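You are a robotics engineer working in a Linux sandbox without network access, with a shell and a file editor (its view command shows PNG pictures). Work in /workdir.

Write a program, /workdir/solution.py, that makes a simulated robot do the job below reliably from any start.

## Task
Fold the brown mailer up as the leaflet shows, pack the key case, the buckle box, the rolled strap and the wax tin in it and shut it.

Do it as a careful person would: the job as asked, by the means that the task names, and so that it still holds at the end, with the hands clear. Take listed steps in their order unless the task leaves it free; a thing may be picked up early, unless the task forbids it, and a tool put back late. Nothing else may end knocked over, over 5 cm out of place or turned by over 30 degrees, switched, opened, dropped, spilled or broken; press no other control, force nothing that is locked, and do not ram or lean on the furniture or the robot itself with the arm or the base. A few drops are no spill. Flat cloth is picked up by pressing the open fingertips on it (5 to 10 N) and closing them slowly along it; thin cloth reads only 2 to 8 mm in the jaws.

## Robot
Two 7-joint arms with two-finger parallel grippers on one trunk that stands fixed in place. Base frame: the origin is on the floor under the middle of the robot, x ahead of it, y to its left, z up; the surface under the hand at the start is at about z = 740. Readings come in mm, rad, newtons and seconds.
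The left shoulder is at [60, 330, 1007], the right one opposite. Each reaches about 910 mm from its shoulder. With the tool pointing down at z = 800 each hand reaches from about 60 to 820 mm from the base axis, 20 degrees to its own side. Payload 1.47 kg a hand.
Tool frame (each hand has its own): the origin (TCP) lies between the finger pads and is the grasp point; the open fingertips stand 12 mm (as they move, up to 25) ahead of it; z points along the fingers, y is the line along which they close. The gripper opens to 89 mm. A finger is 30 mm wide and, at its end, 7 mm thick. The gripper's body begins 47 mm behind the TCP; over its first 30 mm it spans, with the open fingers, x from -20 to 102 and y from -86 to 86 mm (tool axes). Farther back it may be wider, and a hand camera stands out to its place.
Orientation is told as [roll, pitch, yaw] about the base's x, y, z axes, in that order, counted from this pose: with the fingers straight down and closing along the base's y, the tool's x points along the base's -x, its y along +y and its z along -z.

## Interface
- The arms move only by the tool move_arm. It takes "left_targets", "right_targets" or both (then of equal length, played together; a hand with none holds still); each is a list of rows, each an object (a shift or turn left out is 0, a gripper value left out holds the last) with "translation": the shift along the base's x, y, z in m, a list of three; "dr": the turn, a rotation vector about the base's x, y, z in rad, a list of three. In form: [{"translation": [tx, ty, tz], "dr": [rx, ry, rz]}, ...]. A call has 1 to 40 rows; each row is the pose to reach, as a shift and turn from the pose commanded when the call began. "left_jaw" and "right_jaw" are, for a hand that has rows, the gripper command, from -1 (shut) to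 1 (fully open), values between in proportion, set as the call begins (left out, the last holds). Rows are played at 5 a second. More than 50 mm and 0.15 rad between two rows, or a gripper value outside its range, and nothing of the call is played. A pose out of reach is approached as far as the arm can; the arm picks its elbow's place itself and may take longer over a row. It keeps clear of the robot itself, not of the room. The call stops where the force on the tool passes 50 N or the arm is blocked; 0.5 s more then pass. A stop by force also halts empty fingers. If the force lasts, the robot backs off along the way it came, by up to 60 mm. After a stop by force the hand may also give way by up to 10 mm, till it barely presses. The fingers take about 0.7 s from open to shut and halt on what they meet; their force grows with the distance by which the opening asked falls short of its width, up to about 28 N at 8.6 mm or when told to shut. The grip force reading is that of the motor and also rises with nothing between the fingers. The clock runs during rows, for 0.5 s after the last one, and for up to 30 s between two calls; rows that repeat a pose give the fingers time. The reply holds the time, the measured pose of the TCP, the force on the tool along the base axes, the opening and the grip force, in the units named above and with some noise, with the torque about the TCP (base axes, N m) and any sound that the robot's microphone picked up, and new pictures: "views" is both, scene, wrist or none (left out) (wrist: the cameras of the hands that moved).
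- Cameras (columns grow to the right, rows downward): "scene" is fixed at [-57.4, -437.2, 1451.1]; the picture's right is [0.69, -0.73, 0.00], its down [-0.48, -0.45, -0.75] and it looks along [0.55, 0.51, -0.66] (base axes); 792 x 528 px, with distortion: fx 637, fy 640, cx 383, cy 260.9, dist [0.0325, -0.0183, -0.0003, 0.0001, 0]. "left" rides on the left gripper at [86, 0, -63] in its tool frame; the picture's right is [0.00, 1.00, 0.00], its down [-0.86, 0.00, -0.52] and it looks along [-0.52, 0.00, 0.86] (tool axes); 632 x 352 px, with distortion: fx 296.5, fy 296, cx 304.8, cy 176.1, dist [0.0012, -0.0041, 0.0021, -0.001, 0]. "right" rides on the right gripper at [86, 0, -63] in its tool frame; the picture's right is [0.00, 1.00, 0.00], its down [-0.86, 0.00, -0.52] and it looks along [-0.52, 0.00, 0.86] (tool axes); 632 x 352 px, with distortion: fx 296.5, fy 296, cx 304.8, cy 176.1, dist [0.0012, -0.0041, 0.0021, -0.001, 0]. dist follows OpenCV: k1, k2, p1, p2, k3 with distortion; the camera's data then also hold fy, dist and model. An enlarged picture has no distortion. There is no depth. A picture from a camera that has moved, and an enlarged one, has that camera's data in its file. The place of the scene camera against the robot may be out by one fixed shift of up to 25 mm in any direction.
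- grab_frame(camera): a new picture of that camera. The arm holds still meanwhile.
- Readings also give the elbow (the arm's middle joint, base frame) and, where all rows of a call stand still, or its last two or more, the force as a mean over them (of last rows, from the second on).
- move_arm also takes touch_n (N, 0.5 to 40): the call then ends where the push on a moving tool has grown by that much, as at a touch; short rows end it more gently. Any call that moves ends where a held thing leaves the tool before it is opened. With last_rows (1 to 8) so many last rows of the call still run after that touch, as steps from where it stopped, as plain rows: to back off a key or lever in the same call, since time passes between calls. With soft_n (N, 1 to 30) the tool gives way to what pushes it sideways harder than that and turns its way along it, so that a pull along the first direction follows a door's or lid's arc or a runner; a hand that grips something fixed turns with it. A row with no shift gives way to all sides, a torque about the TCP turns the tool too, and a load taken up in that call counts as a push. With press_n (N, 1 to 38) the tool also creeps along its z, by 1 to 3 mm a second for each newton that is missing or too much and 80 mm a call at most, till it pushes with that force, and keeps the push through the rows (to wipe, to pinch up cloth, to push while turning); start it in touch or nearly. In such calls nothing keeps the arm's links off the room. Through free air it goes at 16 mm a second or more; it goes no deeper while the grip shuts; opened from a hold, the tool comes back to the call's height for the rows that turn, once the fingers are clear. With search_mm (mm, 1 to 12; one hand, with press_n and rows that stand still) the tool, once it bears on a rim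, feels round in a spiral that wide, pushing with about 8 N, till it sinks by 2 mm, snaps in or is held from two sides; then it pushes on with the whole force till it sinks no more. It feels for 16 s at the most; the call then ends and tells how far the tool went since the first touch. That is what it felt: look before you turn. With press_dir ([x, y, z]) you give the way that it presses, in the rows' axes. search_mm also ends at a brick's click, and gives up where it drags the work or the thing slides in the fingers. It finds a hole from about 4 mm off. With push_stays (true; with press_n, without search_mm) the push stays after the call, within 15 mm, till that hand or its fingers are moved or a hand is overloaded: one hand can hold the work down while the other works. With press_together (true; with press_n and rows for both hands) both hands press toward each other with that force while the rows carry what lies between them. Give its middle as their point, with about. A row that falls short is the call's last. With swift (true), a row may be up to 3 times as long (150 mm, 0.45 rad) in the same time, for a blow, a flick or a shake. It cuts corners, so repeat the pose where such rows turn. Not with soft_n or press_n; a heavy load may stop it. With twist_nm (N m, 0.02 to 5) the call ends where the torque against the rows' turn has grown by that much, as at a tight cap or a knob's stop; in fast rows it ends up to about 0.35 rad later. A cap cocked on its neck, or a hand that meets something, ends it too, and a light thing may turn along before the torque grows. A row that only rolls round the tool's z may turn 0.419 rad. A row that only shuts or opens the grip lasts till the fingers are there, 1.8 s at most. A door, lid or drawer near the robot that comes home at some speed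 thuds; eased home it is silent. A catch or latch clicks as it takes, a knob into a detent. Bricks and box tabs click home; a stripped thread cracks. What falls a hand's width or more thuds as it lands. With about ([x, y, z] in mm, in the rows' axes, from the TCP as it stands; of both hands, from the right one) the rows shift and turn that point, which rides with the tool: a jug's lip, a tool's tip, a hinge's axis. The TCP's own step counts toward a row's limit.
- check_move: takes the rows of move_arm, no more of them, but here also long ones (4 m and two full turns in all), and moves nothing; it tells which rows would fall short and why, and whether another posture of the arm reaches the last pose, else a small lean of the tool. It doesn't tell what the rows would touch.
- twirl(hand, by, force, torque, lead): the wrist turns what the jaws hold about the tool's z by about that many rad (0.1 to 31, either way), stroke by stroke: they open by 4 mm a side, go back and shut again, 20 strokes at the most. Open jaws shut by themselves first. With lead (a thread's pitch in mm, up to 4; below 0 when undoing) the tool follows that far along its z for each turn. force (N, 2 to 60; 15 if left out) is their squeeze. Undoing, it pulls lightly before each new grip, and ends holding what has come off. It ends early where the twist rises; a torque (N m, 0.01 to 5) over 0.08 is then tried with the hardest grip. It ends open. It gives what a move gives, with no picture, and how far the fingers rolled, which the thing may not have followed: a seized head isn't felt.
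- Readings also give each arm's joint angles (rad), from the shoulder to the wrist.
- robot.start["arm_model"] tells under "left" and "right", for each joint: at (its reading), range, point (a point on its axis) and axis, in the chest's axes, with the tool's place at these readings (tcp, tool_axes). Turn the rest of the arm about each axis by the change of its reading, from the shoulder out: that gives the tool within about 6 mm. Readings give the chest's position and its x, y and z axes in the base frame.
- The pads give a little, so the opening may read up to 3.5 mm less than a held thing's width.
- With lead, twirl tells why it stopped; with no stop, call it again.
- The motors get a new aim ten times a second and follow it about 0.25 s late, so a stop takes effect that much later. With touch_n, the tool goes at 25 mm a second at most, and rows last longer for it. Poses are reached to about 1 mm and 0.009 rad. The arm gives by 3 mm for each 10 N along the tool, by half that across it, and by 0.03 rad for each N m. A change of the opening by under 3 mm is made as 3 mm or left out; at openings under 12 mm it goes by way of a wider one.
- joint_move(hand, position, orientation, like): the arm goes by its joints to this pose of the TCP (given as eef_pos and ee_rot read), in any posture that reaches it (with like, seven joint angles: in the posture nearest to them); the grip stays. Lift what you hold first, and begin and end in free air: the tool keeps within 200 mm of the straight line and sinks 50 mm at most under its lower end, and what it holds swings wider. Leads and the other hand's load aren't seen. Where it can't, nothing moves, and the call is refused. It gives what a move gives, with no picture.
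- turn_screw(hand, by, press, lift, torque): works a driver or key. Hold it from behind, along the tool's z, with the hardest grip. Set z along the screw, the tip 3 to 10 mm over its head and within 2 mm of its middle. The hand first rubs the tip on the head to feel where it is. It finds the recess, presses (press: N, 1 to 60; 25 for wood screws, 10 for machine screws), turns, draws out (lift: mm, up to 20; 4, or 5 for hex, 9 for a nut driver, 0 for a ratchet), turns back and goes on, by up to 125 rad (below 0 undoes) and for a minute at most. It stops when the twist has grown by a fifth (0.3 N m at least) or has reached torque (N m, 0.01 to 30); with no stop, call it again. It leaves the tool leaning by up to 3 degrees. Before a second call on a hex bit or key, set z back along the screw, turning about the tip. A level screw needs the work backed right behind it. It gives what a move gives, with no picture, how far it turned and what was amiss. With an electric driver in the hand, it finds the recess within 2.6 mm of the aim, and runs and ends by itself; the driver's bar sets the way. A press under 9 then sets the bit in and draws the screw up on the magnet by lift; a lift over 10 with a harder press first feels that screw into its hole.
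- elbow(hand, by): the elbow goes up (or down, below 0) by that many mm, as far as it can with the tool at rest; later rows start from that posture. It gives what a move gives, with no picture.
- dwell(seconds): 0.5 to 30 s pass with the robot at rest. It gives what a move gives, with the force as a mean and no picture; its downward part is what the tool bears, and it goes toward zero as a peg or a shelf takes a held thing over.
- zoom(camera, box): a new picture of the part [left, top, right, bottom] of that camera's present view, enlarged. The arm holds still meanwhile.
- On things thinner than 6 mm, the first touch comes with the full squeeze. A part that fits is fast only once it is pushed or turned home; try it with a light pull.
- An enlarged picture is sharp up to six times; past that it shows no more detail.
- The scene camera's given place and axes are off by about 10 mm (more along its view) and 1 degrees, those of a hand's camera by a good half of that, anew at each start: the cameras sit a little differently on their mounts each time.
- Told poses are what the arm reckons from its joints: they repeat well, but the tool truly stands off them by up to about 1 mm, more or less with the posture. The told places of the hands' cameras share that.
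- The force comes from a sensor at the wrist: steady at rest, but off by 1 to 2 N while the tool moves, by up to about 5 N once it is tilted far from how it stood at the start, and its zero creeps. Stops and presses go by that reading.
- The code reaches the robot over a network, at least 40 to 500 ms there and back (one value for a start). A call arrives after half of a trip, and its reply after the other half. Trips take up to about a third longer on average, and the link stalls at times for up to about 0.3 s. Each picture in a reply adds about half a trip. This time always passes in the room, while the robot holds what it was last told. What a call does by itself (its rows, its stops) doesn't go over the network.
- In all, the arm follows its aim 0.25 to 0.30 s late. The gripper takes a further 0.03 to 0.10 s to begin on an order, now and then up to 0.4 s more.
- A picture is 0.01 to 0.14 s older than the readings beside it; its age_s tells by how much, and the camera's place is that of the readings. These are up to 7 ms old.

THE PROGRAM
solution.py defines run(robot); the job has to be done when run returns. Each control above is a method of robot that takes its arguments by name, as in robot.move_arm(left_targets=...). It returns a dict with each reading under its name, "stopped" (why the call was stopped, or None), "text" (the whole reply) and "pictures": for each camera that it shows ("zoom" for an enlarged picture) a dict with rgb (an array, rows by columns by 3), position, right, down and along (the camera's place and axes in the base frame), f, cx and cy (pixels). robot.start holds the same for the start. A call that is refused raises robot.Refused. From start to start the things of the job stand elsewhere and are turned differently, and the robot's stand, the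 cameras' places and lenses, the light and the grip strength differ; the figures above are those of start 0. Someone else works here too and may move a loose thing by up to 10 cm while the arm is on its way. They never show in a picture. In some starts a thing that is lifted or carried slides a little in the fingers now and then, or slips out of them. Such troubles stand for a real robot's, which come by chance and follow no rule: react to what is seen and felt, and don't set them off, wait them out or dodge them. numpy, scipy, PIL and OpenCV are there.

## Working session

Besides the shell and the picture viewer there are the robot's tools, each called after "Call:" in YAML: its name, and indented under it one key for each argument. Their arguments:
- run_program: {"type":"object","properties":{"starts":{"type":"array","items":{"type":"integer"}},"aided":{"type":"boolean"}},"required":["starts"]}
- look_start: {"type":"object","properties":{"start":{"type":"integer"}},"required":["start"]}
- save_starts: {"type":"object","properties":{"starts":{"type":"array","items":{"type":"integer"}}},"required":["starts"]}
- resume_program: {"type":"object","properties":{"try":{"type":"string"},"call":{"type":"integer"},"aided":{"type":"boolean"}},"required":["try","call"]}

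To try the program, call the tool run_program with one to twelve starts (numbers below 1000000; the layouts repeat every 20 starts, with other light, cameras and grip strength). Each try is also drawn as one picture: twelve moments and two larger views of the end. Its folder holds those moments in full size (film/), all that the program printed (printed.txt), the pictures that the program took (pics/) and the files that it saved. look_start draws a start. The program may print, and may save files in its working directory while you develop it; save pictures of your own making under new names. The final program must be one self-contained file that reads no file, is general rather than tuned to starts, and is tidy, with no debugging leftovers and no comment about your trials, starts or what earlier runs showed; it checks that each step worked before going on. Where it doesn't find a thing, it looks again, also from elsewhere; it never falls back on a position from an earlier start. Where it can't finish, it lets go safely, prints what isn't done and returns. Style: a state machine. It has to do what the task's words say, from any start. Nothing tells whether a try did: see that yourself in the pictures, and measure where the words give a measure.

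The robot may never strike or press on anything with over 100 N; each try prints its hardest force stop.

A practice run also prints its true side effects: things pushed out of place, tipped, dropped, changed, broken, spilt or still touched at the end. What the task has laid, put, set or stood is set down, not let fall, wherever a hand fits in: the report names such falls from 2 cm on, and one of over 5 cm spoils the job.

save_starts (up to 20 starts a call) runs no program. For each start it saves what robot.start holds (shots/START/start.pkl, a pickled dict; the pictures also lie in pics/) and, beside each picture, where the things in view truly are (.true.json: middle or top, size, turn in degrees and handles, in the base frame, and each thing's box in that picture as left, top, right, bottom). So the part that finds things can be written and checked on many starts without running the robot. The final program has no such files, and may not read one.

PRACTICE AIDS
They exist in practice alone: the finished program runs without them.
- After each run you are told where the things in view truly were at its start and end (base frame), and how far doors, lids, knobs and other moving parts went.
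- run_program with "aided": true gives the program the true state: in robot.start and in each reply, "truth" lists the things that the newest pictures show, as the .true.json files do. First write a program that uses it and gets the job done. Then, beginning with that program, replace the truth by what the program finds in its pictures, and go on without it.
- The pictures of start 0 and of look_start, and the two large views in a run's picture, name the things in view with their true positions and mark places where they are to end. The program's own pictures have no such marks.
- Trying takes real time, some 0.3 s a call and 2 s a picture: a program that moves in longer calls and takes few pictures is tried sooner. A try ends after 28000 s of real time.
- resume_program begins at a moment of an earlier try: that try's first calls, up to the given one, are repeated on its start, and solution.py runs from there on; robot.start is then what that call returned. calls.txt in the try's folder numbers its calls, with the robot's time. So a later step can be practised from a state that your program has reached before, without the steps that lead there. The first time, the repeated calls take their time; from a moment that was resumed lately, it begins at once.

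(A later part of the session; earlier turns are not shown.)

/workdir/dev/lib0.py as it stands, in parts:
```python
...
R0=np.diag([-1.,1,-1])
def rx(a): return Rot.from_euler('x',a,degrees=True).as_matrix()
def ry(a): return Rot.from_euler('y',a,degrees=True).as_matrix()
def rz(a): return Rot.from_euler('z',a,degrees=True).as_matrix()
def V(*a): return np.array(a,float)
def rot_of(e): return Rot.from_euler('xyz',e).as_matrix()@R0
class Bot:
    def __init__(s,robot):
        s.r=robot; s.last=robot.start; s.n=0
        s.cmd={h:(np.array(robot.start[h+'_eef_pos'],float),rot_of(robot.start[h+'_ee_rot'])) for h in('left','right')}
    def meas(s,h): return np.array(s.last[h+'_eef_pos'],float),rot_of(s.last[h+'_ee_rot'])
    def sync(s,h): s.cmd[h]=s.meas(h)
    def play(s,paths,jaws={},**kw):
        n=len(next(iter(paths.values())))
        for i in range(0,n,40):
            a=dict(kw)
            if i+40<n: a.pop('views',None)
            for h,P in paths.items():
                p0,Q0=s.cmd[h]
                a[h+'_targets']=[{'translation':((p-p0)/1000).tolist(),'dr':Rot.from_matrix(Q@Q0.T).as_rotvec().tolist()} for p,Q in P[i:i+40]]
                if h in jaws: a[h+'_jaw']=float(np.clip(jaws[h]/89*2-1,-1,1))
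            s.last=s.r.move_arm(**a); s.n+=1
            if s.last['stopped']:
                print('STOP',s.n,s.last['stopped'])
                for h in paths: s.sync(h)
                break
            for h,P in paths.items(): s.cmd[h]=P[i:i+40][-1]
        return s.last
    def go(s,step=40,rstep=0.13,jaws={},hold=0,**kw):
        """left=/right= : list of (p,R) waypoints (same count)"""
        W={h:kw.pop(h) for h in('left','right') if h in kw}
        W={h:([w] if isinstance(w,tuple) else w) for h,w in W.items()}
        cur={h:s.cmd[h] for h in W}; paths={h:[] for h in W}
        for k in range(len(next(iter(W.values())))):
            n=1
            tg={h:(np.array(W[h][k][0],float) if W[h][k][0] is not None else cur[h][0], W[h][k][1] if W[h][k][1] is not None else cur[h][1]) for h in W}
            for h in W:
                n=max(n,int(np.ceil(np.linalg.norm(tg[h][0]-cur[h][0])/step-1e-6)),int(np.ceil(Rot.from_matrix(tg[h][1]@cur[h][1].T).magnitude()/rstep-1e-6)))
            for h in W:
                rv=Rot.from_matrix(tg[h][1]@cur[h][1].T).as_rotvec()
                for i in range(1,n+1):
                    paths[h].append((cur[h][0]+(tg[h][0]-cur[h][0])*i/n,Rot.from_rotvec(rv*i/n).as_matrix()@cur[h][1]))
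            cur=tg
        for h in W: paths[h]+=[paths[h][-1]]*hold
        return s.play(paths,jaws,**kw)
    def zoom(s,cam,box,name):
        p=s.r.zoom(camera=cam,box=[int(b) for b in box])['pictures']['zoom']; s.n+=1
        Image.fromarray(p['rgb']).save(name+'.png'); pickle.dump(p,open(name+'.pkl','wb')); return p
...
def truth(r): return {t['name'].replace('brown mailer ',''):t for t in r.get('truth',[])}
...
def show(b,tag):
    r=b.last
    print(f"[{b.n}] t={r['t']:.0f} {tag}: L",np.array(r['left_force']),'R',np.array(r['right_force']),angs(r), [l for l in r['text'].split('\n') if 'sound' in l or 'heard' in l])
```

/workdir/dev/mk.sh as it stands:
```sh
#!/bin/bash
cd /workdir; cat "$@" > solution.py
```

Call:
run_program:
  starts: [2]
  aided: true

```text
start 2: the program ran to its end; ended at 33 s after 20 calls; force stops 0; side effects: mailer is still touched; picture: runs/007_start2/film.png
truly, at the start (base frame, mm): brown mailer middle [426.0, 134.0, 741.0], turned -71.0 degrees; key case middle [360.0, -353.0, 758.0], turned 126.0 degrees; brown mailer inside top [430.0, 136.0, 743.0], turned -71.0 degrees; buckle box middle [435.0, -300.0, 759.0], turned 126.0 degrees; rolled strap middle [378.0, -222.0, 759.0], turned 126.0 degrees; wax tin middle [300.0, -272.0, 758.0], turned 126.0 degrees; brown mailer front wall middle [336.0, 103.0, 741.0], turned to 0.0 degrees (shut 90.0, open 0.0); brown mailer right front ear middle [380.0, -18.0, 741.0], turned to -0.0 degrees (shut 90.0, open 0.0); brown mailer right outer wall middle [471.0, 7.0, 741.0], turned to 0.0 degrees (shut 90.0, open 0.0); spares board middle [376.0, -288.0, 744.0], turned 126.0 degrees; brown mailer right wall top middle [483.0, -26.0, 741.0], turned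 to 0.0 degrees (shut 90.0, open 0.0); brown mailer back wall middle [516.0, 166.0, 741.0], turned to -0.0 degrees (shut 90.0, open 0.0); brown mailer right inner wall middle [494.0, -58.0, 741.0], turned to 0.0 degrees (shut 90.0, open 0.0); brown mailer right back ear middle [558.0, 44.0, 741.0], turned to 0.0 degrees (shut 90.0, open 0.0); brown mailer left front ear middle [295.0, 224.0, 741.0], turned to -0.0 degrees (shut 90.0, open 0.0); brown mailer left outer wall middle [381.0, 262.0, 741.0], turned to 0.0 degrees (shut 90.0, open 0.0)
truly, at the end (base frame, mm): brown mailer middle [429.0, 136.0, 741.0], turned -71.0 degrees; key case middle [360.0, -353.0, 758.0], turned 126.0 degrees; brown mailer inside top [433.0, 137.0, 743.0], turned -71.0 degrees; buckle box middle [435.0, -300.0, 759.0], turned 126.0 degrees; rolled strap middle [378.0, -222.0, 759.0], turned 126.0 degrees; wax tin middle [300.0, -272.0, 758.0], turned 126.0 degrees; brown mailer right outer wall middle [473.0, 8.0, 741.0], turned to 0.0 degrees (shut 90.0, open 0.0); brown mailer front wall middle [339.0, 105.0, 742.0], turned to 1.0 degrees (shut 90.0, open 0.0); brown mailer right back ear middle [560.0, 45.0, 742.0], turned to 0.0 degrees (shut 90.0, open 0.0); brown mailer left front ear middle [298.0, 227.0, 742.0], turned to 0.0 degrees (shut 90.0, open 0.0); brown mailer right wall top middle [484.0, -25.0, 742.0], turned to -0.0 degrees (shut 90.0, open 0.0); brown mailer back wall middle [520.0, 167.0, 741.0], turned to 0.0 degrees (shut 90.0, open 0.0); brown mailer left outer wall middle [386.0, 264.0, 742.0], turned to 0.0 degrees (shut 90.0, open 0.0); brown mailer right inner wall middle [495.0, -57.0, 742.0], turned to -0.0 degrees (shut 90.0, open 0.0); brown mailer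 right front ear middle [381.0, -16.0, 742.0], turned to 0.0 degrees (shut 90.0, open 0.0); brown mailer left wall top middle [374.0, 297.0, 742.0], turned to -0.0 degrees (shut 90.0, open 0.0)
truly, parts that move: brown mailer front wall turns from 90 (shut) to 0 (open) degrees: 0 at the start, 0 to 2.2 on the way, 1 at the end; brown mailer right front ear turns from 90 (shut) to 0 (open) degrees: -0 at the start, -0 to -0 on the way, 0 at the end; brown mailer right outer wall turns from 90 (shut) to 0 (open) degrees: 0 at the start, 0 to 0 on the way, 0 at the end; brown mailer right wall top turns from 90 (shut) to 0 (open) degrees: 0 at the start, 0 to 0 on the way, -0 at the end; brown mailer back wall turns from 90 (shut) to 0 (open) degrees: -0 at the start, -0 to -0 on the way, 0 at the end; brown mailer right inner wall turns from 90 (shut) to 0 (open) degrees: 0 at the start, 0 to 0 on the way, -0 at the end; brown mailer right back ear turns from 90 (shut) to 0 (open) degrees: 0 at the start, 0 to 0 on the way, 0 at the end; brown mailer left front ear turns from 90 (shut) to 0 (open) degrees: -0 at the start, -0 to -0 on the way, 0 at the end
, 741.0] yaw -71.0 tilt 0 | FW=0 ROW=0 LFE=-0 RBE=0 RWT=-0 BW=0 LOW=-0 RIW=-0 RFE=0 LWT=-0 []
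[5] t=11 down 1: L [-0.2  0.  -0.3] R [-1.3 -1.5  8.2] [426.0, 135.0, 741.0] yaw -71.0 tilt 0 | FW=0 ROW=0 LFE=-0 RBE=0 RWT=-0 BW=0 LOW=-0 RIW=-0 RFE=0 LWT=-0 []
[6] t=12 down 0.5: L [-0.2  0.  -0.3] R [-1.3 -1.4  8.2] [426.0, 135.0, 741.0] yaw -71.0 tilt 0 | FW=0 ROW=0 LFE=-0 RBE=0 RWT=-0 BW=0 LOW=-0 RIW=-0 RFE=0 LWT=-0 []
[7] t=14 down 0: L [0.1 0.4 1.8] R [-1.2 -1.3  8.1] [426.0, 135.0, 741.0] yaw -71.0 tilt 0 | FW=0 ROW=0 LFE=-0 RBE=0 RWT=-0 BW=0 LOW=-0 RIW=-0 RFE=0 LWT=-0 []
[8] t=15 x -127: L [-0.2  0.  -0.1] R [-1.2 -1.3  8.1] [427.0, 135.0, 741.0] yaw -71.0 tilt 0 | FW=0 ROW=0 LFE=-0 RBE=0 RWT=-0 BW=0 LOW=0 RIW=-0 RFE=0 LWT=-0 []
[9] t=17 x -126: L [-0.7  0.2 -0.1] R [-1.2 -1.2  8.1] [427.0, 135.0, 741.0] yaw -71.0 tilt 0 | FW=0 ROW=0 LFE=-0 RBE=0 RWT=-0 BW=0 LOW=0 RIW=-0 RFE=0 LWT=-0 []
[10] t=18 x -125: L [-1.8 -0.2 -0.1] R [-1.  -0.8  7.9] [427.0, 135.0, 741.0] yaw -71.0 tilt 0 | FW=0 ROW=0 LFE=-0 RBE=0 RWT=-0 BW=0 LOW=-0 RIW=-0 RFE=0 LWT=-0 []
[11] t=19 x -124: L [-3.2  0.7  0.3] R [-0.8 -0.7  7.9] [427.0, 135.0, 741.0] yaw -71.0 tilt 0 | FW=0 ROW=0 LFE=-0 RBE=0 RWT=-0 BW=0 LOW=0 RIW=-0 RFE=0 LWT=-0 []
[12] t=21 x -123: L [-2.9  0.8  0.2] R [-1.2 -1.6  8.3] [428.0, 135.0, 741.0] yaw -71.0 tilt 0 | FW=0 ROW=0 LFE=0 RBE=0 RWT=-0 BW=0 LOW=0 RIW=-0 RFE=0 LWT=-0 []
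[13] t=22 x -122: L [-3.7  1.3  0.9] R [-0.5 -0.9  7.9] [429.0, 136.0, 741.0] yaw -71.0 tilt 0 | FW=0 ROW=0 LFE=0 RBE=0 RWT=-0 BW=0 LOW=0 RIW=-0 RFE=0 LWT=-0 []
[14] t=24 a 3: L [-3.   0.5 -0.7] R [-0.1 -0.5  7.8] [429.0, 136.0, 741.0] yaw -71.0 tilt 0 | FW=2 ROW=0 LFE=0 RBE=0 RWT=-0 BW=0 LOW=0 RIW=-0 RFE=0 LWT=-0 []
[15] t=25 a 6: L [-0.4  0.  -0.1] R [ 0.  -0.5  7.7] [429.0, 136.0, 741.0] yaw -71.0 tilt 0 | FW=1 ROW=0 LFE=0 RBE=0 RWT=-0 BW=0 LOW=0 RIW=-0 RFE=0 LWT=-0 []
[16] t=27 a 10: L [-0.3 -0.1 -0.4] R [-0.1 -0.5  7.8] [429.0, 136.0, 741.0] yaw -71.0 tilt 0 | FW=1 ROW=0 LFE=0 RBE=0 RWT=-0 BW=0 LOW=0 RIW=-0 RFE=0 LWT=-0 []
[17] t=29 a 15: L [-0.3  0.2 -0.3] R [-0.1 -0.3  7.8] [429.0, 136.0, 741.0] yaw -71.0 tilt 0 | FW=1 ROW=0 RBE=0 LFE=0 RWT=-0 BW=0 LOW=0 RIW=-0 RFE=0 LWT=-0 []
[18] t=30 a 20: L [-0.3  0.  -0.1] R [-0.1 -0.3  7.8] [429.0, 136.0, 741.0] yaw -71.0 tilt 0 | FW=1 ROW=0 RBE=0 LFE=0 RWT=-0 BW=0 LOW=0 RIW=-0 RFE=0 LWT=-0 []
[19] t=33 a 30: L [-0.4  0.  -0.6] R [ 0.  -0.4  7.7] [429.0, 136.0, 741.0] yaw -71.0 tilt 0 | ROW=0 FW=1 RBE=0 LFE=0 RWT=-0 BW=0 LOW=0 RIW=-0 RFE=0 LWT=-0 []
```

```bash
cd /workdir; cat > dev/t3.py <<'E'
def run(robot):
    b=Bot(robot); T=truth(robot.start)
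    c=V(*T['brown mailer']['centre'][:2],740); M=rz(T['brown mailer']['yaw']+90)
    def P(tip,R,off=(0,0,24.6)): R=M@R; return (c+M@V(*tip)-R@V(*off),R)
    Rr=ry(20)@rz(90)@R0
    Rl=ry(-3)@rz(-90)@R0   # camera to +Y ; tool y = +X
    o=(0,-44.45,12.2); Y=-27
    b.go(right=P((50,Y,200),Rr),left=P((-140,Y+50,200),Rl,o),jaws={'left':89,'right':0})
    b.go(right=P((50,Y,15),Rr),left=P((-133,Y,15),Rl,o),hold=1); show(b,'pre')
    print(b.last['text'])
    b.go(right=P((50,Y,-3),Rr),step=3,hold=2); show(b,'hold')
    b.go(left=P((-130,Y,0),Rl,o),step=3,hold=2); show(b,f'down')
    for x in (-126,-124,-123):
        b.go(left=P((x,Y,0.2),Rl,o),step=3); show(b,f'x {x}')
    def arc(a,r=59): return P((-64-r*np.cos(np.radians(a)),Y,0.2+r*np.sin(np.radians(a))),Rl,o)
    for a in (5,10,20,30):
        b.go(left=arc(a),step=3); show(b,f'a {a}')
    b.zoom('scene',[300,200,520,400],'z')
E
dev/mk.sh dev/lib0.py dev/t3.py
```

```text
(no output)
```

Call:
run_program:
  starts: [2]
  aided: true

```text
start 2: the program ran to its end; ended at 20 s after 12 calls; force stops 0; side effects: none; picture: runs/008_start2/film.png
truly, at the start (base frame, mm): brown mailer middle [426.0, 134.0, 741.0], turned -71.0 degrees; key case middle [360.0, -353.0, 758.0], turned 126.0 degrees; brown mailer inside top [430.0, 136.0, 743.0], turned -71.0 degrees; buckle box middle [435.0, -300.0, 759.0], turned 126.0 degrees; rolled strap middle [378.0, -222.0, 759.0], turned 126.0 degrees; wax tin middle [300.0, -272.0, 758.0], turned 126.0 degrees; brown mailer front wall middle [336.0, 103.0, 741.0], turned to 0.0 degrees (shut 90.0, open 0.0); brown mailer right front ear middle [380.0, -18.0, 741.0], turned to -0.0 degrees (shut 90.0, open 0.0); brown mailer right outer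 wall middle [471.0, 7.0, 741.0], turned to 0.0 degrees (shut 90.0, open 0.0); spares board middle [376.0, -288.0, 744.0], turned 126.0 degrees; brown mailer right wall top middle [483.0, -26.0, 741.0], turned to 0.0 degrees (shut 90.0, open 0.0); brown mailer back wall middle [516.0, 166.0, 741.0], turned to -0.0 degrees (shut 90.0, open 0.0); brown mailer right inner wall middle [494.0, -58.0, 741.0], turned to 0.0 degrees (shut 90.0, open 0.0); brown mailer right back ear middle [558.0, 44.0, 741.0], turned to 0.0 degrees (shut 90.0, open 0.0); brown mailer left front ear middle [295.0, 224.0, 741.0], turned to -0.0 degrees (shut 90.0, open 0.0); brown mailer left outer wall middle [381.0, 262.0, 741.0], turned to 0.0 degrees (shut 90.0, open 0.0)
truly, at the end (base frame, mm): brown mailer middle [426.0, 134.0, 741.0], turned -71.0 degrees; key case middle [360.0, -353.0, 758.0], turned 126.0 degrees; brown mailer inside top [430.0, 136.0, 743.0], turned -71.0 degrees; buckle box middle [435.0, -300.0, 759.0], turned 126.0 degrees; rolled strap middle [378.0, -222.0, 759.0], turned 126.0 degrees; wax tin middle [300.0, -272.0, 758.0], turned 126.0 degrees; brown mailer right outer wall middle [471.0, 7.0, 741.0], turned to 0.0 degrees (shut 90.0, open 0.0); brown mailer right wall top middle [483.0, -26.0, 741.0], turned to 0.0 degrees (shut 90.0, open 0.0); brown mailer front wall middle [336.0, 103.0, 741.0], turned to 0.0 degrees (shut 90.0, open 0.0); brown mailer right inner wall middle [494.0, -58.0, 741.0], turned to 0.0 degrees (shut 90.0, open 0.0); brown mailer right front ear middle [380.0, -18.0, 741.0], turned to -0.0 degrees (shut 90.0, open 0.0); brown mailer right back ear middle [558.0, 44.0, 741.0], turned to 0.0 degrees (shut 90.0, open 0.0);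 brown mailer back wall middle [516.0, 166.0, 741.0], turned to -0.0 degrees (shut 90.0, open 0.0); brown mailer left front ear middle [295.0, 224.0, 741.0], turned to -0.0 degrees (shut 90.0, open 0.0); brown mailer left outer wall middle [381.0, 262.0, 741.0], turned to 0.0 degrees (shut 90.0, open 0.0); brown mailer right lid wing middle [645.0, 89.0, 741.0], turned to 0.0 degrees (shut 90.0, open 0.0)
truly, parts that move: brown mailer front wall turns from 90 (shut) to 0 (open) degrees: 0 at the start, 0 to 0 on the way, 0 at the end; brown mailer right front ear turns from 90 (shut) to 0 (open) degrees: -0 at the start, -0 to -0 on the way, -0 at the end; brown mailer right outer wall turns from 90 (shut) to 0 (open) degrees: 0 at the start, 0 to 0 on the way, 0 at the end; brown mailer right wall top turns from 90 (shut) to 0 (open) degrees: 0 at the start, 0 to 0 on the way, 0 at the end; brown mailer back wall turns from 90 (shut) to 0 (open) degrees: -0 at the start, -0 to -0 on the way, -0 at the end; brown mailer right inner wall turns from 90 (shut) to 0 (open) degrees: 0 at the start, 0 to 0 on the way, 0 at the end; brown mailer right back ear turns from 90 (shut) to 0 (open) degrees: 0 at the start, 0 to 0 on the way, 0 at the end; brown mailer left front ear turns from 90 (shut) to 0 (open) degrees: -0 at the start, -0 to -0 on the way, -0 at the end
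  0. ] [426.0, 134.0, 741.0] yaw -71.0 tilt 0 | FW=0 ROW=0 RWT=0 RFE=-0 RIW=0 RBE=0 LFE=-0 BW=-0 LOW=0 RLW=0 []
t: 6.1
left_eef_pos: [361.2, 74.0, 835.0]
left_ee_rot: [0.04, -0.009, -0.908]
left_force: [-0.3, 0.1, -0.3]
left_moment: [-0.01, -0.05, 0.0]
left_gripper_width: 88.9
left_finger_force: 0.1
left_joint angles: [2.122, -0.192, -1.415, 2.496, -0.361, 0.691, -3.058]
left_elbow: [128.9, 344.1, 1296.1]
right_eef_pos: [459.4, 18.4, 862.1]
right_ee_rot: [0.254, 0.071, 1.364]
right_force: [-0.2, 0.3, 0.0]
right_moment: [-0.05, -0.03, 0.01]
right_gripper_width: 0.0
right_finger_force: 19.4
right_joint angles: [2.99, -1.827, -1.049, 1.574, -1.566, 2.149, -3.063]
right_elbow: [353.9, -329.1, 958.1]
right hand out of reach, approached as far as the arm can: row 4 (row 4: joint 7 at its end (1 is at the shoulder); short by 12.0 mm and 0.0 rad)
left joints allow a turn about the tool's z of: [0.524, -6.283]
right joints allow a turn about the tool's z of: [6.109, 0.0]
chest position: [-0.1, -0.0, 1007.0]
chest axes: [[1.0, 0.0, 0.0], [0.0, 1.0, 0.0], [0.0, 0.0, 1.0]]
[3] t=9 hold: L [-0.4  0.1 -0.3] R [-0.6  0.2  0.1] [426.0, 134.0, 741.0] yaw -71.0 tilt 0 | FW=0 ROW=0 RWT=0 RIW=0 RFE=-0 RBE=0 BW=-0 LFE=-0 LOW=0 RLW=0 []
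[4] t=11 down: L [-0.2  0.  -0.2] R [-0.3  0.2 -0.1] [426.0, 134.0, 741.0] yaw -71.0 tilt 0 | FW=0 ROW=0 RWT=0 RFE=-0 RIW=0 RBE=0 LFE=-0 BW=-0 LOW=0 RLW=0 []
[5] t=12 x -126: L [-0.3  0.  -0.2] R [-0.2  0.4 -0.2] [426.0, 134.0, 741.0] yaw -71.0 tilt 0 | FW=0 ROW=0 RWT=0 RFE=-0 RIW=0 RBE=0 LFE=-0 BW=-0 LOW=0 RLW=0 []
[6] t=13 x -124: L [-0.4  0.  -0.1] R [-0.1  0.4 -0.1] [426.0, 134.0, 741.0] yaw -71.0 tilt 0 | FW=0 ROW=0 RWT=0 RFE=-0 RIW=0 RBE=0 LFE=-0 BW=-0 LOW=0 RLW=0 []
[7] t=14 x -123: L [-0.3  0.   0.6] R [0.  0.3 0. ] [426.0, 134.0, 741.0] yaw -71.0 tilt 0 | FW=0 ROW=0 RWT=0 RFE=-0 RIW=0 RBE=0 LFE=-0 BW=-0 LOW=0 RLW=0 []
[8] t=15 a 5: L [-0.4  0.1 -0.4] R [0.  0.3 0.1] [426.0, 134.0, 741.0] yaw -71.0 tilt 0 | FW=0 ROW=0 RWT=0 RFE=-0 RIW=0 RBE=0 LFE=-0 BW=-0 LOW=0 RLW=0 []
[9] t=16 a 10: L [-0.3  0.3 -0.4] R [-0.1  0.2  0.2] [426.0, 134.0, 741.0] yaw -71.0 tilt 0 | FW=0 ROW=0 RWT=0 RFE=-0 RIW=0 RBE=0 LFE=-0 BW=-0 LOW=0 RLW=0 []
[10] t=18 a 20: L [-0.5 -0.3 -0.2] R [-0.1  0.2  0.1] [426.0, 134.0, 741.0] yaw -71.0 tilt 0 | ROW=0 FW=0 RWT=0 RIW=0 RFE=-0 RBE=0 BW=-0 LFE=-0 LOW=0 RLW=0 []
[11] t=20 a 30: L [-0.4 -0.1 -0.3] R [-0.1  0.2  0.1] [426.0, 134.0, 741.0] yaw -71.0 tilt 0 | ROW=0 RWT=0 FW=0 RIW=0 RFE=-0 RBE=0 BW=-0 LFE=-0 LOW=0 RLW=0 []
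```

```bash
cd /workdir; cat >> dev/lib0.py <<'E'
class Kin:
    def __init__(s,start,h):
        m=start['arm_model'][h]; s.h=h
        C=np.array(start['chest axes'],float).T; o=np.array(start['chest position'],float)
        s.at=np.array(m['at']); s.rng=np.array(m['range'])
        s.pt=np.array(m['point'])@C.T+o; s.ax=np.array(m['axis'])@C.T; s.ax/=np.linalg.norm(s.ax,axis=1)[:,None]
        s.tcp=C@np.array(m['tcp'])+o; s.R=Rot.from_matrix(C@np.array(m['tool_axes']).T).as_matrix()
        s.K=np.array([[[0,-a[2],a[1]],[a[2],0,-a[0]],[-a[1],a[0],0]] for a in s.ax]); s.K2=s.K@s.K
    def fk(s,q):
        R=np.eye(3); t=np.zeros(3); P=np.zeros((7,3)); A=np.zeros((7,3)); d=q-s.at
        E=np.eye(3)+np.sin(d)[:,None,None]*s.K+(1-np.cos(d))[:,None,None]*s.K2
        for i in range(7):
            P[i]=R@s.pt[i]+t; A[i]=R@s.ax[i]
            t=t+R@(s.pt[i]-E[i]@s.pt[i]); R=R@E[i]
        return R@s.tcp+t,R@s.R,P,A
    def ik(s,p,Q,q,pref=None,it=60,margin=0.05):
        q=np.array(q,float); w=V(0,0,1,0,.3,0,0)
        for k in range(it):
            t,R,P,A=s.fk(q)
            e=np.concatenate([(p-t)/300,Rot.from_matrix(Q@R.T).as_rotvec()])
            J=np.concatenate([np.cross(A,t-P)/300,A],1).T
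            Ji=J.T@np.linalg.inv(J@J.T+1e-4*np.eye(6))
            dq=Ji@e
            if pref is not None and k<it-8: dq+=(np.eye(7)-Ji@J)@(w*(pref-q))*0.7
            m=np.abs(dq).max()
            if m<1e-4: break
            q=np.clip(q+dq*min(1,.4/m),s.rng[:,0]+margin,s.rng[:,1]-margin)
        t,R,P,A=s.fk(q)
        return q,np.linalg.norm(p-t)+300*Rot.from_matrix(Q@R.T).magnitude()
    def posture(s,p,Q):
        w=p-Q[:,2]*250-s.pt[0]; hd=np.arctan2(w[1],w[0])*s.ax[0,2]
        best=None
        for q7 in (-2,0,2):
            q,e=s.ik(p,Q,V(hd,0,0,1.4,0,1.3,q7),np.zeros(7))
            c=e+abs(q[2])+abs(q[4])
            if best is None or c<best[0]: best=(c,q,e)
        return best[1:]
def jmove(b,h,pose):
    if not hasattr(b,'kin'): b.kin={k:Kin(b.r.start,k) for k in('left','right')}
    q,e=b.kin[h].posture(*pose)
    t0=b.last['t']
    b.last=b.r.joint_move(hand=h,position=pose[0].tolist(),orientation=Rot.from_matrix(pose[1]@R0.T).as_euler('xyz').tolist(),like=q.tolist()); b.n+=1
    print('jmove',h,np.round(q,2).tolist(),round(e,1),b.last[h+'_joint angles'],b.last['stopped'],round(b.last['t']-t0,1))
    b.cmd[h]=pose if not b.last['stopped'] else b.meas(h)
E
python3 - <<'E'
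import sys; sys.path.insert(0,'/workdir/dev')
from lib0 import *
np.set_printoptions(precision=2)
st=pickle.load(open('/workdir/shots/2/start.pkl','rb'))
k=Kin(st,'right')
print(k.fk(V(2.564, -0.92, -2.093, 1.918, -1.009, 0.955, -2.162))[0], '560.1, -150.4, 752.3')
print(k.fk(np.zeros(7))[2], k.fk(np.zeros(7))[0])
for h in ('left','right'):
  k=Kin(st,h)
  for y in (0,90,180,270): print(h,y,k.posture(V(420,150,770),rz(y)@R0))
E
sed -i "s|    b.go(right=P((50,Y,200),Rr),left=P((-140,Y+50,200),Rl,o),jaws={'left':89,'right':0})|    jmove(b,'left',P((-133,Y+100,200),Rl,o)); jmove(b,'right',P((90,Y-100,200),Rr)); b.go(right=P((50,Y,100),Rr),left=P((-133,Y,100),Rl,o),jaws={'left':89,'right':0})|" dev/t3.py; dev/mk.sh dev/lib0.py dev/t3.py
```

```text
[ 559.62 -150.51  751.96] 560.1, -150.4, 752.3
[[  60.03 -329.98 1007.  ]
 [  60.03 -329.98 1007.  ]
 [  60.02 -329.99 1300.02]
 [ 112.52 -329.94 1300.  ]
 [  35.02 -330.03 1642.45]
 [  35.02 -330.03 1642.45]
 [ -41.   -330.06 1739.46]] [ -41.05 -330.15 1889.26]
left 0 (array([ 0.46,  0.17, -0.  ,  2.5 ,  0.  ,  0.47, -2.68]), np.float64(4.89638049217923e-06))
left 90 (array([ 0.46,  0.17, -0.  ,  2.5 ,  0.  ,  0.47, -1.11]), np.float64(4.4918975691098484e-06))
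left 180 (array([ 0.46,  0.17, -0.  ,  2.5 ,  0.  ,  0.47,  0.46]), np.float64(4.490459539118028e-06))
left 270 (array([ 0.46,  0.17,  0.  ,  2.5 , -0.  ,  0.47,  2.03]), np.float64(3.637968222022075e-06))
right 0 (array([ 0.93,  0.68, -0.  ,  1.67,  0.  ,  0.79, -2.21]), np.float64(7.17995726183354e-06))
right 90 (array([ 0.93,  0.68, -0.  ,  1.67,  0.  ,  0.79,  2.5 ]), np.float64(8.517998083501794e-06))
right 180 (array([ 0.93,  0.68, -0.  ,  1.67,  0.  ,  0.79,  0.93]), np.float64(6.506361167059386e-06))
right 270 (array([ 0.93,  0.68, -0.  ,  1.67,  0.  ,  0.79, -0.64]), np.float64(6.808284019935914e-06))
```

Call:
run_program:
  starts: [2]
  aided: true

```text
start 2: the program crashed; ended at 7 s after 2 calls; force stops 0; side effects: none; picture: runs/009_start2/film.png
truly, at the start (base frame, mm): brown mailer middle [426.0, 134.0, 741.0], turned -71.0 degrees; key case middle [360.0, -353.0, 758.0], turned 126.0 degrees; brown mailer inside top [430.0, 136.0, 743.0], turned -71.0 degrees; buckle box middle [435.0, -300.0, 759.0], turned 126.0 degrees; rolled strap middle [378.0, -222.0, 759.0], turned 126.0 degrees; wax tin middle [300.0, -272.0, 758.0], turned 126.0 degrees; brown mailer front wall middle [336.0, 103.0, 741.0], turned to 0.0 degrees (shut 90.0, open 0.0); brown mailer right front ear middle [380.0, -18.0, 741.0], turned to -0.0 degrees (shut 90.0, open 0.0); brown mailer right outer wall middle [471.0, 7.0, 741.0], turned to 0.0 degrees (shut 90.0, open 0.0); spares board middle [376.0, -288.0, 744.0], turned 126.0 degrees; brown mailer right wall top middle [483.0, -26.0, 741.0], turned to 0.0 degrees (shut 90.0, open 0.0); brown mailer back wall middle [516.0, 166.0, 741.0], turned to -0.0 degrees (shut 90.0, open 0.0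); brown mailer right inner wall middle [494.0, -58.0, 741.0], turned to 0.0 degrees (shut 90.0, open 0.0); brown mailer right back ear middle [558.0, 44.0, 741.0], turned to 0.0 degrees (shut 90.0, open 0.0); brown mailer left front ear middle [295.0, 224.0, 741.0], turned to -0.0 degrees (shut 90.0, open 0.0); brown mailer left outer wall middle [381.0, 262.0, 741.0], turned to 0.0 degrees (shut 90.0, open 0.0)
truly, at the end (base frame, mm): brown mailer middle [426.0, 134.0, 741.0], turned -71.0 degrees; key case middle [360.0, -353.0, 758.0], turned 126.0 degrees; brown mailer inside top [430.0, 136.0, 743.0], turned -71.0 degrees; buckle box middle [435.0, -300.0, 759.0], turned 126.0 degrees; rolled strap middle [378.0, -222.0, 759.0], turned 126.0 degrees; wax tin middle [300.0, -272.0, 758.0], turned 126.0 degrees; brown mailer left front ear middle [295.0, 224.0, 741.0], turned to -0.0 degrees (shut 90.0, open 0.0); brown mailer front wall middle [336.0, 103.0, 741.0], turned to 0.0 degrees (shut 90.0, open 0.0); brown mailer left outer wall middle [381.0, 262.0, 741.0], turned to 0.0 degrees (shut 90.0, open 0.0); brown mailer left wall top middle [370.0, 294.0, 741.0], turned to 0.0 degrees (shut 90.0, open 0.0); brown mailer left inner wall middle [358.0, 327.0, 741.0], turned to 0.0 degrees (shut 90.0, open 0.0); brown mailer left back ear middle [472.0, 287.0, 741.0], turned to 0.0 degrees (shut 90.0, open 0.0); brown mailer back wall middle [516.0, 166.0, 741.0], turned to -0.0 degrees (shut 90.0, open 0.0); brown mailer right front ear middle [380.0, -18.0, 741.0], turned to -0.0 degrees (shut 90.0, open 0.0); brown mailer right outer wall middle [471.0, 7.0, 741.0], turned to 0.0 degrees (shut 90.0, open 0.0); brown mailer right wall top middle [483.0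, -26.0, 741.0], turned to 0.0 degrees (shut 90.0, open 0.0)
truly, parts that move: brown mailer front wall turns from 90 (shut) to 0 (open) degrees: 0 at the start, 0 to 0 on the way, 0 at the end; brown mailer right front ear turns from 90 (shut) to 0 (open) degrees: -0 at the start, -0 to -0 on the way, -0 at the end; brown mailer right outer wall turns from 90 (shut) to 0 (open) degrees: 0 at the start, 0 to 0 on the way, 0 at the end; brown mailer right wall top turns from 90 (shut) to 0 (open) degrees: 0 at the start, 0 to 0 on the way, 0 at the end; brown mailer back wall turns from 90 (shut) to 0 (open) degrees: -0 at the start, -0 to -0 on the way, -0 at the end; brown mailer right inner wall turns from 90 (shut) to 0 (open) degrees: 0 at the start, 0 to 0 on the way, 0 at the end; brown mailer right back ear turns from 90 (shut) to 0 (open) degrees: 0 at the start, 0 to 0 on the way, 0 at the end; brown mailer left front ear turns from 90 (shut) to 0 (open) degrees: -0 at the start, -0 to -0 on the way, -0 at the end
jmove left [0.56, -0.61, 0.01, 2.63, -0.04, 1.09, 2.49] 0.0 [0.555, -0.609, 0.016, 2.627, -0.035, 1.093, 2.484] None 6.5
Traceback (most recent call last):
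  File "solution.py", line 123, in run
    jmove(b,'left',P((-133,Y+100,200),Rl,o)); jmove(b,'right',P((90,Y-100,200),Rr)); b.go(right=P((50,Y,100),Rr),left=P((-133,Y,100),Rl,o),jaws={'left':89,'right':0})
                                              ~~~~~^^^^^^^^^^^^^^^^^^^^^^^^^^^^^^^^
  File "solution.py", line 113, in jmove
    b.last=b.r.joint_move(hand=h,position=pose[0].tolist(),orientation=Rot.from_matrix(pose[1]@R0.T).as_euler('xyz').tolist(),like=q.tolist()); b.n+=1
           ~~~~~~~~~~~~~~^^^^^^^^^^^^^^^^^^^^^^^^^^^^^^^^^^^^^^^^^^^^^^^^^^^^^^^^^^^^^^^^^^^^^^^^^^^^^^^^^^^^^^^^^^^^^^^^^^^^^^^^^^^^^^^^^^^^^
Refused: it found no way there; nothing moved
```

```bash
cd /workdir; cat $(ls -d runs/* | tail -1)/printed.txt | head -40
```

```text
jmove left [0.56, -0.61, 0.01, 2.63, -0.04, 1.09, 2.49] 0.0 [0.555, -0.609, 0.016, 2.627, -0.035, 1.093, 2.484] None 6.5
Traceback (most recent call last):
  File "solution.py", line 123, in run
    jmove(b,'left',P((-133,Y+100,200),Rl,o)); jmove(b,'right',P((90,Y-100,200),Rr)); b.go(right=P((50,Y,100),Rr),left=P((-133,Y,100),Rl,o),jaws={'left':89,'right':0})
                                              ~~~~~^^^^^^^^^^^^^^^^^^^^^^^^^^^^^^^^
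  File "solution.py", line 113, in jmove
    b.last=b.r.joint_move(hand=h,position=pose[0].tolist(),orientation=Rot.from_matrix(pose[1]@R0.T).as_euler('xyz').tolist(),like=q.tolist()); b.n+=1
           ~~~~~~~~~~~~~~^^^^^^^^^^^^^^^^^^^^^^^^^^^^^^^^^^^^^^^^^^^^^^^^^^^^^^^^^^^^^^^^^^^^^^^^^^^^^^^^^^^^^^^^^^^^^^^^^^^^^^^^^^^^^^^^^^^^^
Refused: it found no way there; nothing moved
```

```bash
cd /workdir; python3 - <<'E'
s=open('dev/lib0.py').read()
old=s[s.index("            for h in W:\n                n=max(n"):s.index("            cur=tg")]
new='''            dec={h:(split(h,*cur[h]),split(h,*tg[h])) for h in W}
            for h in W:
                (s0,y0),(s1,y1)=dec[h]
                n=max(n,int(np.ceil(np.linalg.norm(tg[h][0]-cur[h][0])/step-1e-6)),int(np.ceil(np.hypot(np.linalg.norm(s1-s0),y1-y0)/rstep-1e-6)))
            for h in W:
                (s0,y0),(s1,y1)=dec[h]
                for i in range(1,n+1):
                    f=i/n
                    paths[h].append((cur[h][0]+(tg[h][0]-cur[h][0])*f,Rot.from_rotvec(s0+(s1-s0)*f).as_matrix()@rz(np.degrees(y0+(y1-y0)*f))@R0))
'''
s=s.replace(old,new)
s=s.replace("class Bot:","""def split(h,p,R):
    ax=np.cross(V(0,0,-1),R[:,2]); n=np.linalg.norm(ax)
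    sw=ax/max(n,1e-12)*np.arctan2(n,-R[2,2])
    Y=Rot.from_rotvec(-sw).as_matrix()@R@R0.T; yaw=np.arctan2(Y[1,0],Y[0,0])
    sg=1 if h=='left' else -1
    hd=np.arctan2(p[1]-330*sg,p[0]-60)
    return sw,hd+sg*((sg*(yaw-hd)+0.25)%(2*np.pi)-0.25)
class Bot:""")
s=s.replace("            if s.last['stopped']:","            for l in s.last['text'].split('\\n'):\n                if 'reach' in l or 'short' in l or 'clear' in l: print('  !!',s.n,l)\n            if s.last['stopped']:")
open('dev/lib0.py','w').write(s)
E
sed -i "s|    jmove(b,'left'.*|    b.go(left=P((-133,Y+200,250),Rl,o),right=P((50,Y-250,250),Rr),jaws={'left':89,'right':0}); b.go(right=P((50,Y,100),Rr),left=P((-133,Y,100),Rl,o))|" dev/t3.py; dev/mk.sh dev/lib0.py dev/t3.py
```

```text
(no output)
```

Call:
run_program:
  starts: [2]
  aided: true

```text
start 2: the program ran to its end; ended at 26 s after 13 calls; force stops 0; side effects: mailer is still touched; picture: runs/010_start2/film.png
truly, at the start (base frame, mm): brown mailer middle [426.0, 134.0, 741.0], turned -71.0 degrees; key case middle [360.0, -353.0, 758.0], turned 126.0 degrees; brown mailer inside top [430.0, 136.0, 743.0], turned -71.0 degrees; buckle box middle [435.0, -300.0, 759.0], turned 126.0 degrees; rolled strap middle [378.0, -222.0, 759.0], turned 126.0 degrees; wax tin middle [300.0, -272.0, 758.0], turned 126.0 degrees; brown mailer front wall middle [336.0, 103.0, 741.0], turned to 0.0 degrees (shut 90.0, open 0.0); brown mailer right front ear middle [380.0, -18.0, 741.0], turned to -0.0 degrees (shut 90.0, open 0.0); brown mailer right outer wall middle [471.0, 7.0, 741.0], turned to 0.0 degrees (shut 90.0, open 0.0); spares board middle [376.0, -288.0, 744.0], turned 126.0 degrees; brown mailer right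 wall top middle [483.0, -26.0, 741.0], turned to 0.0 degrees (shut 90.0, open 0.0); brown mailer back wall middle [516.0, 166.0, 741.0], turned to -0.0 degrees (shut 90.0, open 0.0); brown mailer right inner wall middle [494.0, -58.0, 741.0], turned to 0.0 degrees (shut 90.0, open 0.0); brown mailer right back ear middle [558.0, 44.0, 741.0], turned to 0.0 degrees (shut 90.0, open 0.0); brown mailer left front ear middle [295.0, 224.0, 741.0], turned to -0.0 degrees (shut 90.0, open 0.0); brown mailer left outer wall middle [381.0, 262.0, 741.0], turned to 0.0 degrees (shut 90.0, open 0.0)
truly, at the end (base frame, mm): brown mailer middle [427.0, 135.0, 741.0], turned -71.0 degrees; key case middle [360.0, -353.0, 758.0], turned 126.0 degrees; brown mailer inside top [430.0, 136.0, 743.0], turned -71.0 degrees; buckle box middle [435.0, -300.0, 759.0], turned 126.0 degrees; rolled strap middle [378.0, -222.0, 759.0], turned 126.0 degrees; wax tin middle [300.0, -272.0, 758.0], turned 126.0 degrees; brown mailer front wall middle [337.0, 103.0, 742.0], turned to -0.0 degrees (shut 90.0, open 0.0); brown mailer back wall middle [517.0, 167.0, 741.0], turned to 0.0 degrees (shut 90.0, open 0.0); brown mailer right back ear middle [558.0, 45.0, 741.0], turned to 0.0 degrees (shut 90.0, open 0.0); brown mailer right front ear middle [381.0, -18.0, 742.0], turned to 0.0 degrees (shut 90.0, open 0.0); brown mailer right outer wall middle [472.0, 7.0, 741.0], turned to 0.0 degrees (shut 90.0, open 0.0); brown mailer lid middle [605.0, 198.0, 742.0], turned to -0.0 degrees (shut 90.0, open 0.0); brown mailer left front ear middle [295.0, 225.0, 742.0], turned to -0.0 degrees (shut 90.0, open 0.0); brown mailer right wall top middle [483.0, -26.0, 742.0], turned to -0.0 degrees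 (shut 90.0, open 0.0); brown mailer right lid wing middle [645.0, 89.0, 741.0], turned to 0.0 degrees (shut 90.0, open 0.0); brown mailer left back ear middle [473.0, 287.0, 742.0], turned to 0.0 degrees (shut 90.0, open 0.0)
truly, parts that move: brown mailer front wall turns from 90 (shut) to 0 (open) degrees: 0 at the start, 0 to 0 on the way, -0 at the end; brown mailer right front ear turns from 90 (shut) to 0 (open) degrees: -0 at the start, -0 to -0 on the way, 0 at the end; brown mailer right outer wall turns from 90 (shut) to 0 (open) degrees: 0 at the start, 0 to 0 on the way, 0 at the end; brown mailer right wall top turns from 90 (shut) to 0 (open) degrees: 0 at the start, 0 to 0 on the way, -0 at the end; brown mailer back wall turns from 90 (shut) to 0 (open) degrees: -0 at the start, -0 to -0 on the way, 0 at the end; brown mailer right inner wall turns from 90 (shut) to 0 (open) degrees: 0 at the start, 0 to 0 on the way, 0 at the end; brown mailer right back ear turns from 90 (shut) to 0 (open) degrees: 0 at the start, 0 to 0 on the way, 0 at the end; brown mailer left front ear turns from 90 (shut) to 0 (open) degrees: -0 at the start, -0 to -0 on the way, -0 at the end
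ft_ee_rot: [0.052, 0.003, -1.243]
left_force: [-0.2, 0.1, 0.0]
left_moment: [-0.01, -0.03, 0.01]
left_gripper_width: 88.9
left_finger_force: 0.1
left_joint angles: [-1.042, -0.342, 1.848, 2.585, 0.593, 0.517, 2.197]
left_elbow: [46.8, 208.0, 1278.1]
right_eef_pos: [489.9, 127.0, 778.0]
right_ee_rot: [0.353, -0.002, 1.902]
right_force: [-0.1, 0.1, 0.0]
right_moment: [-0.02, -0.01, 0.0]
right_gripper_width: 0.0
right_finger_force: 19.3
right_joint angles: [0.944, 1.145, -0.428, 0.838, 0.51, 1.564, 1.831]
right_elbow: [246.0, -111.0, 1084.9]
left joints allow a turn about the tool's z of: [5.585, -1.222]
right joints allow a turn about the tool's z of: [1.047, -5.236]
chest position: [-0.1, -0.0, 1007.0]
chest axes: [[1.0, 0.0, 0.0], [0.0, 1.0, 0.0], [0.0, 0.0, 1.0]]
[4] t=15 hold: L [-0.3 -0.1 -0.2] R [-1.8 -2.4  9.6] [427.0, 135.0, 741.0] yaw -71.0 tilt 0 | FW=-0 BW=0 RBE=0 RFE=0 ROW=0 LID=-0 LFE=-0 RWT=-0 RLW=0 LBE=0 []
[5] t=18 down: L [-0.3  0.1  0.1] R [-1.9 -2.4 10. ] [427.0, 135.0, 741.0] yaw -71.0 tilt 0 | FW=-0 BW=0 RBE=0 RFE=0 ROW=0 LID=-0 LFE=-0 RWT=-0 RLW=0 LBE=0 []
[6] t=19 x -126: L [-0.3 -0.1 -0.1] R [-2.  -2.5 10. ] [427.0, 135.0, 741.0] yaw -71.0 tilt 0 | FW=-0 BW=0 RBE=0 RFE=0 ROW=0 LID=-0 LFE=-0 RWT=-0 RLW=0 LBE=0 []
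[7] t=20 x -124: L [-0.2 -0.1 -0.1] R [-1.8 -2.4  9.9] [427.0, 135.0, 741.0] yaw -71.0 tilt 0 | FW=-0 BW=0 RBE=0 RFE=0 ROW=0 LID=-0 LFE=-0 RWT=-0 RLW=0 LBE=0 []
[8] t=21 x -123: L [-0.2  0.   0. ] R [-1.7 -2.4  9.8] [427.0, 135.0, 741.0] yaw -71.0 tilt 0 | FW=-0 BW=0 RBE=0 RFE=0 ROW=0 LID=-0 LFE=-0 RWT=-0 RLW=0 LBE=0 []
[9] t=22 a 5: L [-0.3 -0.3 -0.1] R [-1.8 -2.5  9.9] [427.0, 135.0, 741.0] yaw -71.0 tilt 0 | FW=-0 BW=0 RBE=0 RFE=0 ROW=0 LID=-0 LFE=-0 RWT=-0 RLW=0 LBE=0 []
[10] t=23 a 10: L [-0.3 -0.1 -0.2] R [-1.7 -2.3  9.8] [427.0, 135.0, 741.0] yaw -71.0 tilt 0 | FW=-0 BW=0 RBE=0 RFE=0 ROW=0 LID=-0 LFE=-0 RWT=-0 RLW=0 LBE=0 []
  !! 11 left hand out of reach, approached as far as the arm can: row 2 (row 2: the arm would meet the other arm; short by 5.0 mm and 0.0 rad)
[11] t=24 a 20: L [-0.3 -0.2 -0.3] R [-1.7 -2.3  9.8] [427.0, 135.0, 741.0] yaw -71.0 tilt 0 | FW=-0 BW=0 RBE=0 RFE=0 ROW=0 LID=-0 LFE=-0 RWT=-0 RLW=0 LBE=0 []
  !! 12 left hand out of reach, approached as far as the arm can: row 2 (row 2: the arm would meet the other arm; short by 5.0 mm and 0.0 rad)
[12] t=25 a 30: L [-0.4 -0.4 -0.5] R [-1.7 -2.2  9.8] [427.0, 135.0, 741.0] yaw -71.0 tilt 0 | FW=-0 BW=0 RBE=0 RFE=0 ROW=0 LID=-0 LFE=-0 RWT=-0 RLW=0 LBE=0 []
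```

```bash
cd /workdir; cat $(ls -d runs/* | tail -1)/printed.txt | head -30
```

```text
  !! 2 left hand out of reach, approached as far as the arm can: row 8 (row 8: the arm would meet the other arm; short by 12.0 mm and 0.0 rad)
[3] t=13 pre: L [-0.2  0.1  0. ] R [-0.1  0.1  0. ] [426.0, 134.0, 741.0] yaw -71.0 tilt 0 | FW=0 BW=-0 RBE=0 RFE=-0 ROW=0 LID=0 LFE=-0 RWT=0 RLW=0 LBE=0 []
t: 12.9
left_eef_pos: [346.3, 88.0, 776.5]
left_ee_rot: [0.052, 0.003, -1.243]
left_force: [-0.2, 0.1, 0.0]
left_moment: [-0.01, -0.03, 0.01]
left_gripper_width: 88.9
left_finger_force: 0.1
left_joint angles: [-1.042, -0.342, 1.848, 2.585, 0.593, 0.517, 2.197]
left_elbow: [46.8, 208.0, 1278.1]
right_eef_pos: [489.9, 127.0, 778.0]
right_ee_rot: [0.353, -0.002, 1.902]
right_force: [-0.1, 0.1, 0.0]
right_moment: [-0.02, -0.01, 0.0]
right_gripper_width: 0.0
right_finger_force: 19.3
right_joint angles: [0.944, 1.145, -0.428, 0.838, 0.51, 1.564, 1.831]
right_elbow: [246.0, -111.0, 1084.9]
left joints allow a turn about the tool's z of: [5.585, -1.222]
right joints allow a turn about the tool's z of: [1.047, -5.236]
chest position: [-0.1, -0.0, 1007.0]
chest axes: [[1.0, 0.0, 0.0], [0.0, 1.0, 0.0], [0.0, 0.0, 1.0]]
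[4] t=15 hold: L [-0.3 -0.1 -0.2] R [-1.8 -2.4  9.6] [427.0, 135.0, 741.0] yaw -71.0 tilt 0 | FW=-0 BW=0 RBE=0 RFE=0 ROW=0 LID=-0 LFE=-0 RWT=-0 RLW=0 LBE=0 []
[5] t=18 down: L [-0.3  0.1  0.1] R [-1.9 -2.4 10. ] [427.0, 135.0, 741.0] yaw -71.0 tilt 0 | FW=-0 BW=0 RBE=0 RFE=0 ROW=0 LID=-0 LFE=-0 RWT=-0 RLW=0 LBE=0 []
[6] t=19 x -126: L [-0.3 -0.1 -0.1] R [-2.  -2.5 10. ] [427.0, 135.0, 741.0] yaw -71.0 tilt 0 | FW=-0 BW=0 RBE=0 RFE=0 ROW=0 LID=-0 LFE=-0 RWT=-0 RLW=0 LBE=0 []
[7] t=20 x -124: L [-0.2 -0.1 -0.1] R [-1.8 -2.4  9.9] [427.0, 135.0, 741.0] yaw -71.0 tilt 0 | FW=-0 BW=0 RBE=0 RFE=0 ROW=0 LID=-0 LFE=-0 RWT=-0 RLW=0 LBE=0 []
[8] t=21 x -123: L [-0.2  0.   0. ] R [-1.7 -2.4  9.8] [427.0, 135.0, 741.0] yaw -71.0 tilt 0 | FW=-0 BW=0 RBE=0 RFE=0 ROW=0 LID=-0 LFE=-0 RWT=-0 RLW=0 LBE=0 []
[9] t=22 a 5: L [-0.3 -0.3 -0.1] R [-1.8 -2.5  9.9] [427.0, 135.0, 741.0] yaw -71.0 tilt 0 | FW=-0 BW=0 RBE=0 RFE=0 ROW=0 LID=-0 LFE=-0 RWT=-0 RLW=0 LBE=0 []
[10] t=23 a 10: L [-0.3 -0.1 -0.2] R [-1.7 -2.3  9.8] [427.0, 135.0, 741.0] yaw -71.0 tilt 0 | FW=-0 BW=0 RBE=0 RFE=0 ROW=0 LID=-0 LFE=-0 RWT=-0 RLW=0 LBE=0 []
```

```bash
cd /workdir; python3 - <<'E'
s=open('dev/lib0.py').read()
s=s.replace("            for h,P in paths.items(): s.cmd[h]=P[i:i+40][-1]","            for h,P in paths.items():\n                s.cmd[h]=P[i:i+40][-1]\n                if h+' hand out of reach' in s.last['text'] and np.linalg.norm(s.meas(h)[0]-s.cmd[h][0])>2: s.sync(h)")
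s=s.replace('''print(f"[{b.n}] t={r['t']:.0f} {tag}: L",np.array(r['left_force']),'R',np.array(r['right_force'])''','''M=getattr(b,'M',np.eye(3)); print(f"[{b.n}] t={r['t']:.0f} {tag}: L",np.array(r.get('left_mean force',r['left_force']))@M,'R',np.array(r.get('right_mean force',r['right_force']))@M''')
open('dev/lib0.py','w').write(s)
E
cat > dev/t3.py <<'E'
def run(robot):
    b=Bot(robot); T=truth(robot.start)
    c=V(*T['brown mailer']['centre'][:2],740); M=b.M=rz(T['brown mailer']['yaw']+90)
    def P(tip,R,off=(0,0,24.6)): R=M@R; return (c+M@V(*tip)-R@V(*off),R)
    Rh=ry(10)@rx(-30)@rz(180)@R0
    Rl=ry(-3)@rz(90)@R0   # camera to -Y ; tool y = -X
    o=(0,44.45,12.2); Y=-27
    b.go(left=P((50,100,250),Rh),right=P((-133,Y-200,250),Rl,o),jaws={'right':89,'left':0})
    b.go(left=P((50,0,15),Rh),right=P((-133,Y,15),Rl,o),hold=1); show(b,'pre')
    print(b.last['left_joint angles'],b.last['right_joint angles'])
    b.go(left=P((50,0,-2),Rh),step=3,hold=2); show(b,'hold')
    b.go(right=P((-130,Y,0),Rl,o),step=3,hold=2); show(b,f'down')
    for x in (-126,-124,-123):
        b.go(right=P((x,Y,0.2),Rl,o),step=3); show(b,f'x {x}')
    def arc(a,r=59,dz=0): return P((-64-r*np.cos(np.radians(a)),Y,0.2+dz+r*np.sin(np.radians(a))),Rl,o)
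    for a in (5,10,20,30):
        b.go(right=arc(a),step=3); show(b,f'a {a}')
    b.zoom('scene',[300,200,520,400],'z')
E
dev/mk.sh dev/lib0.py dev/t3.py
```

```text
(no output)
```

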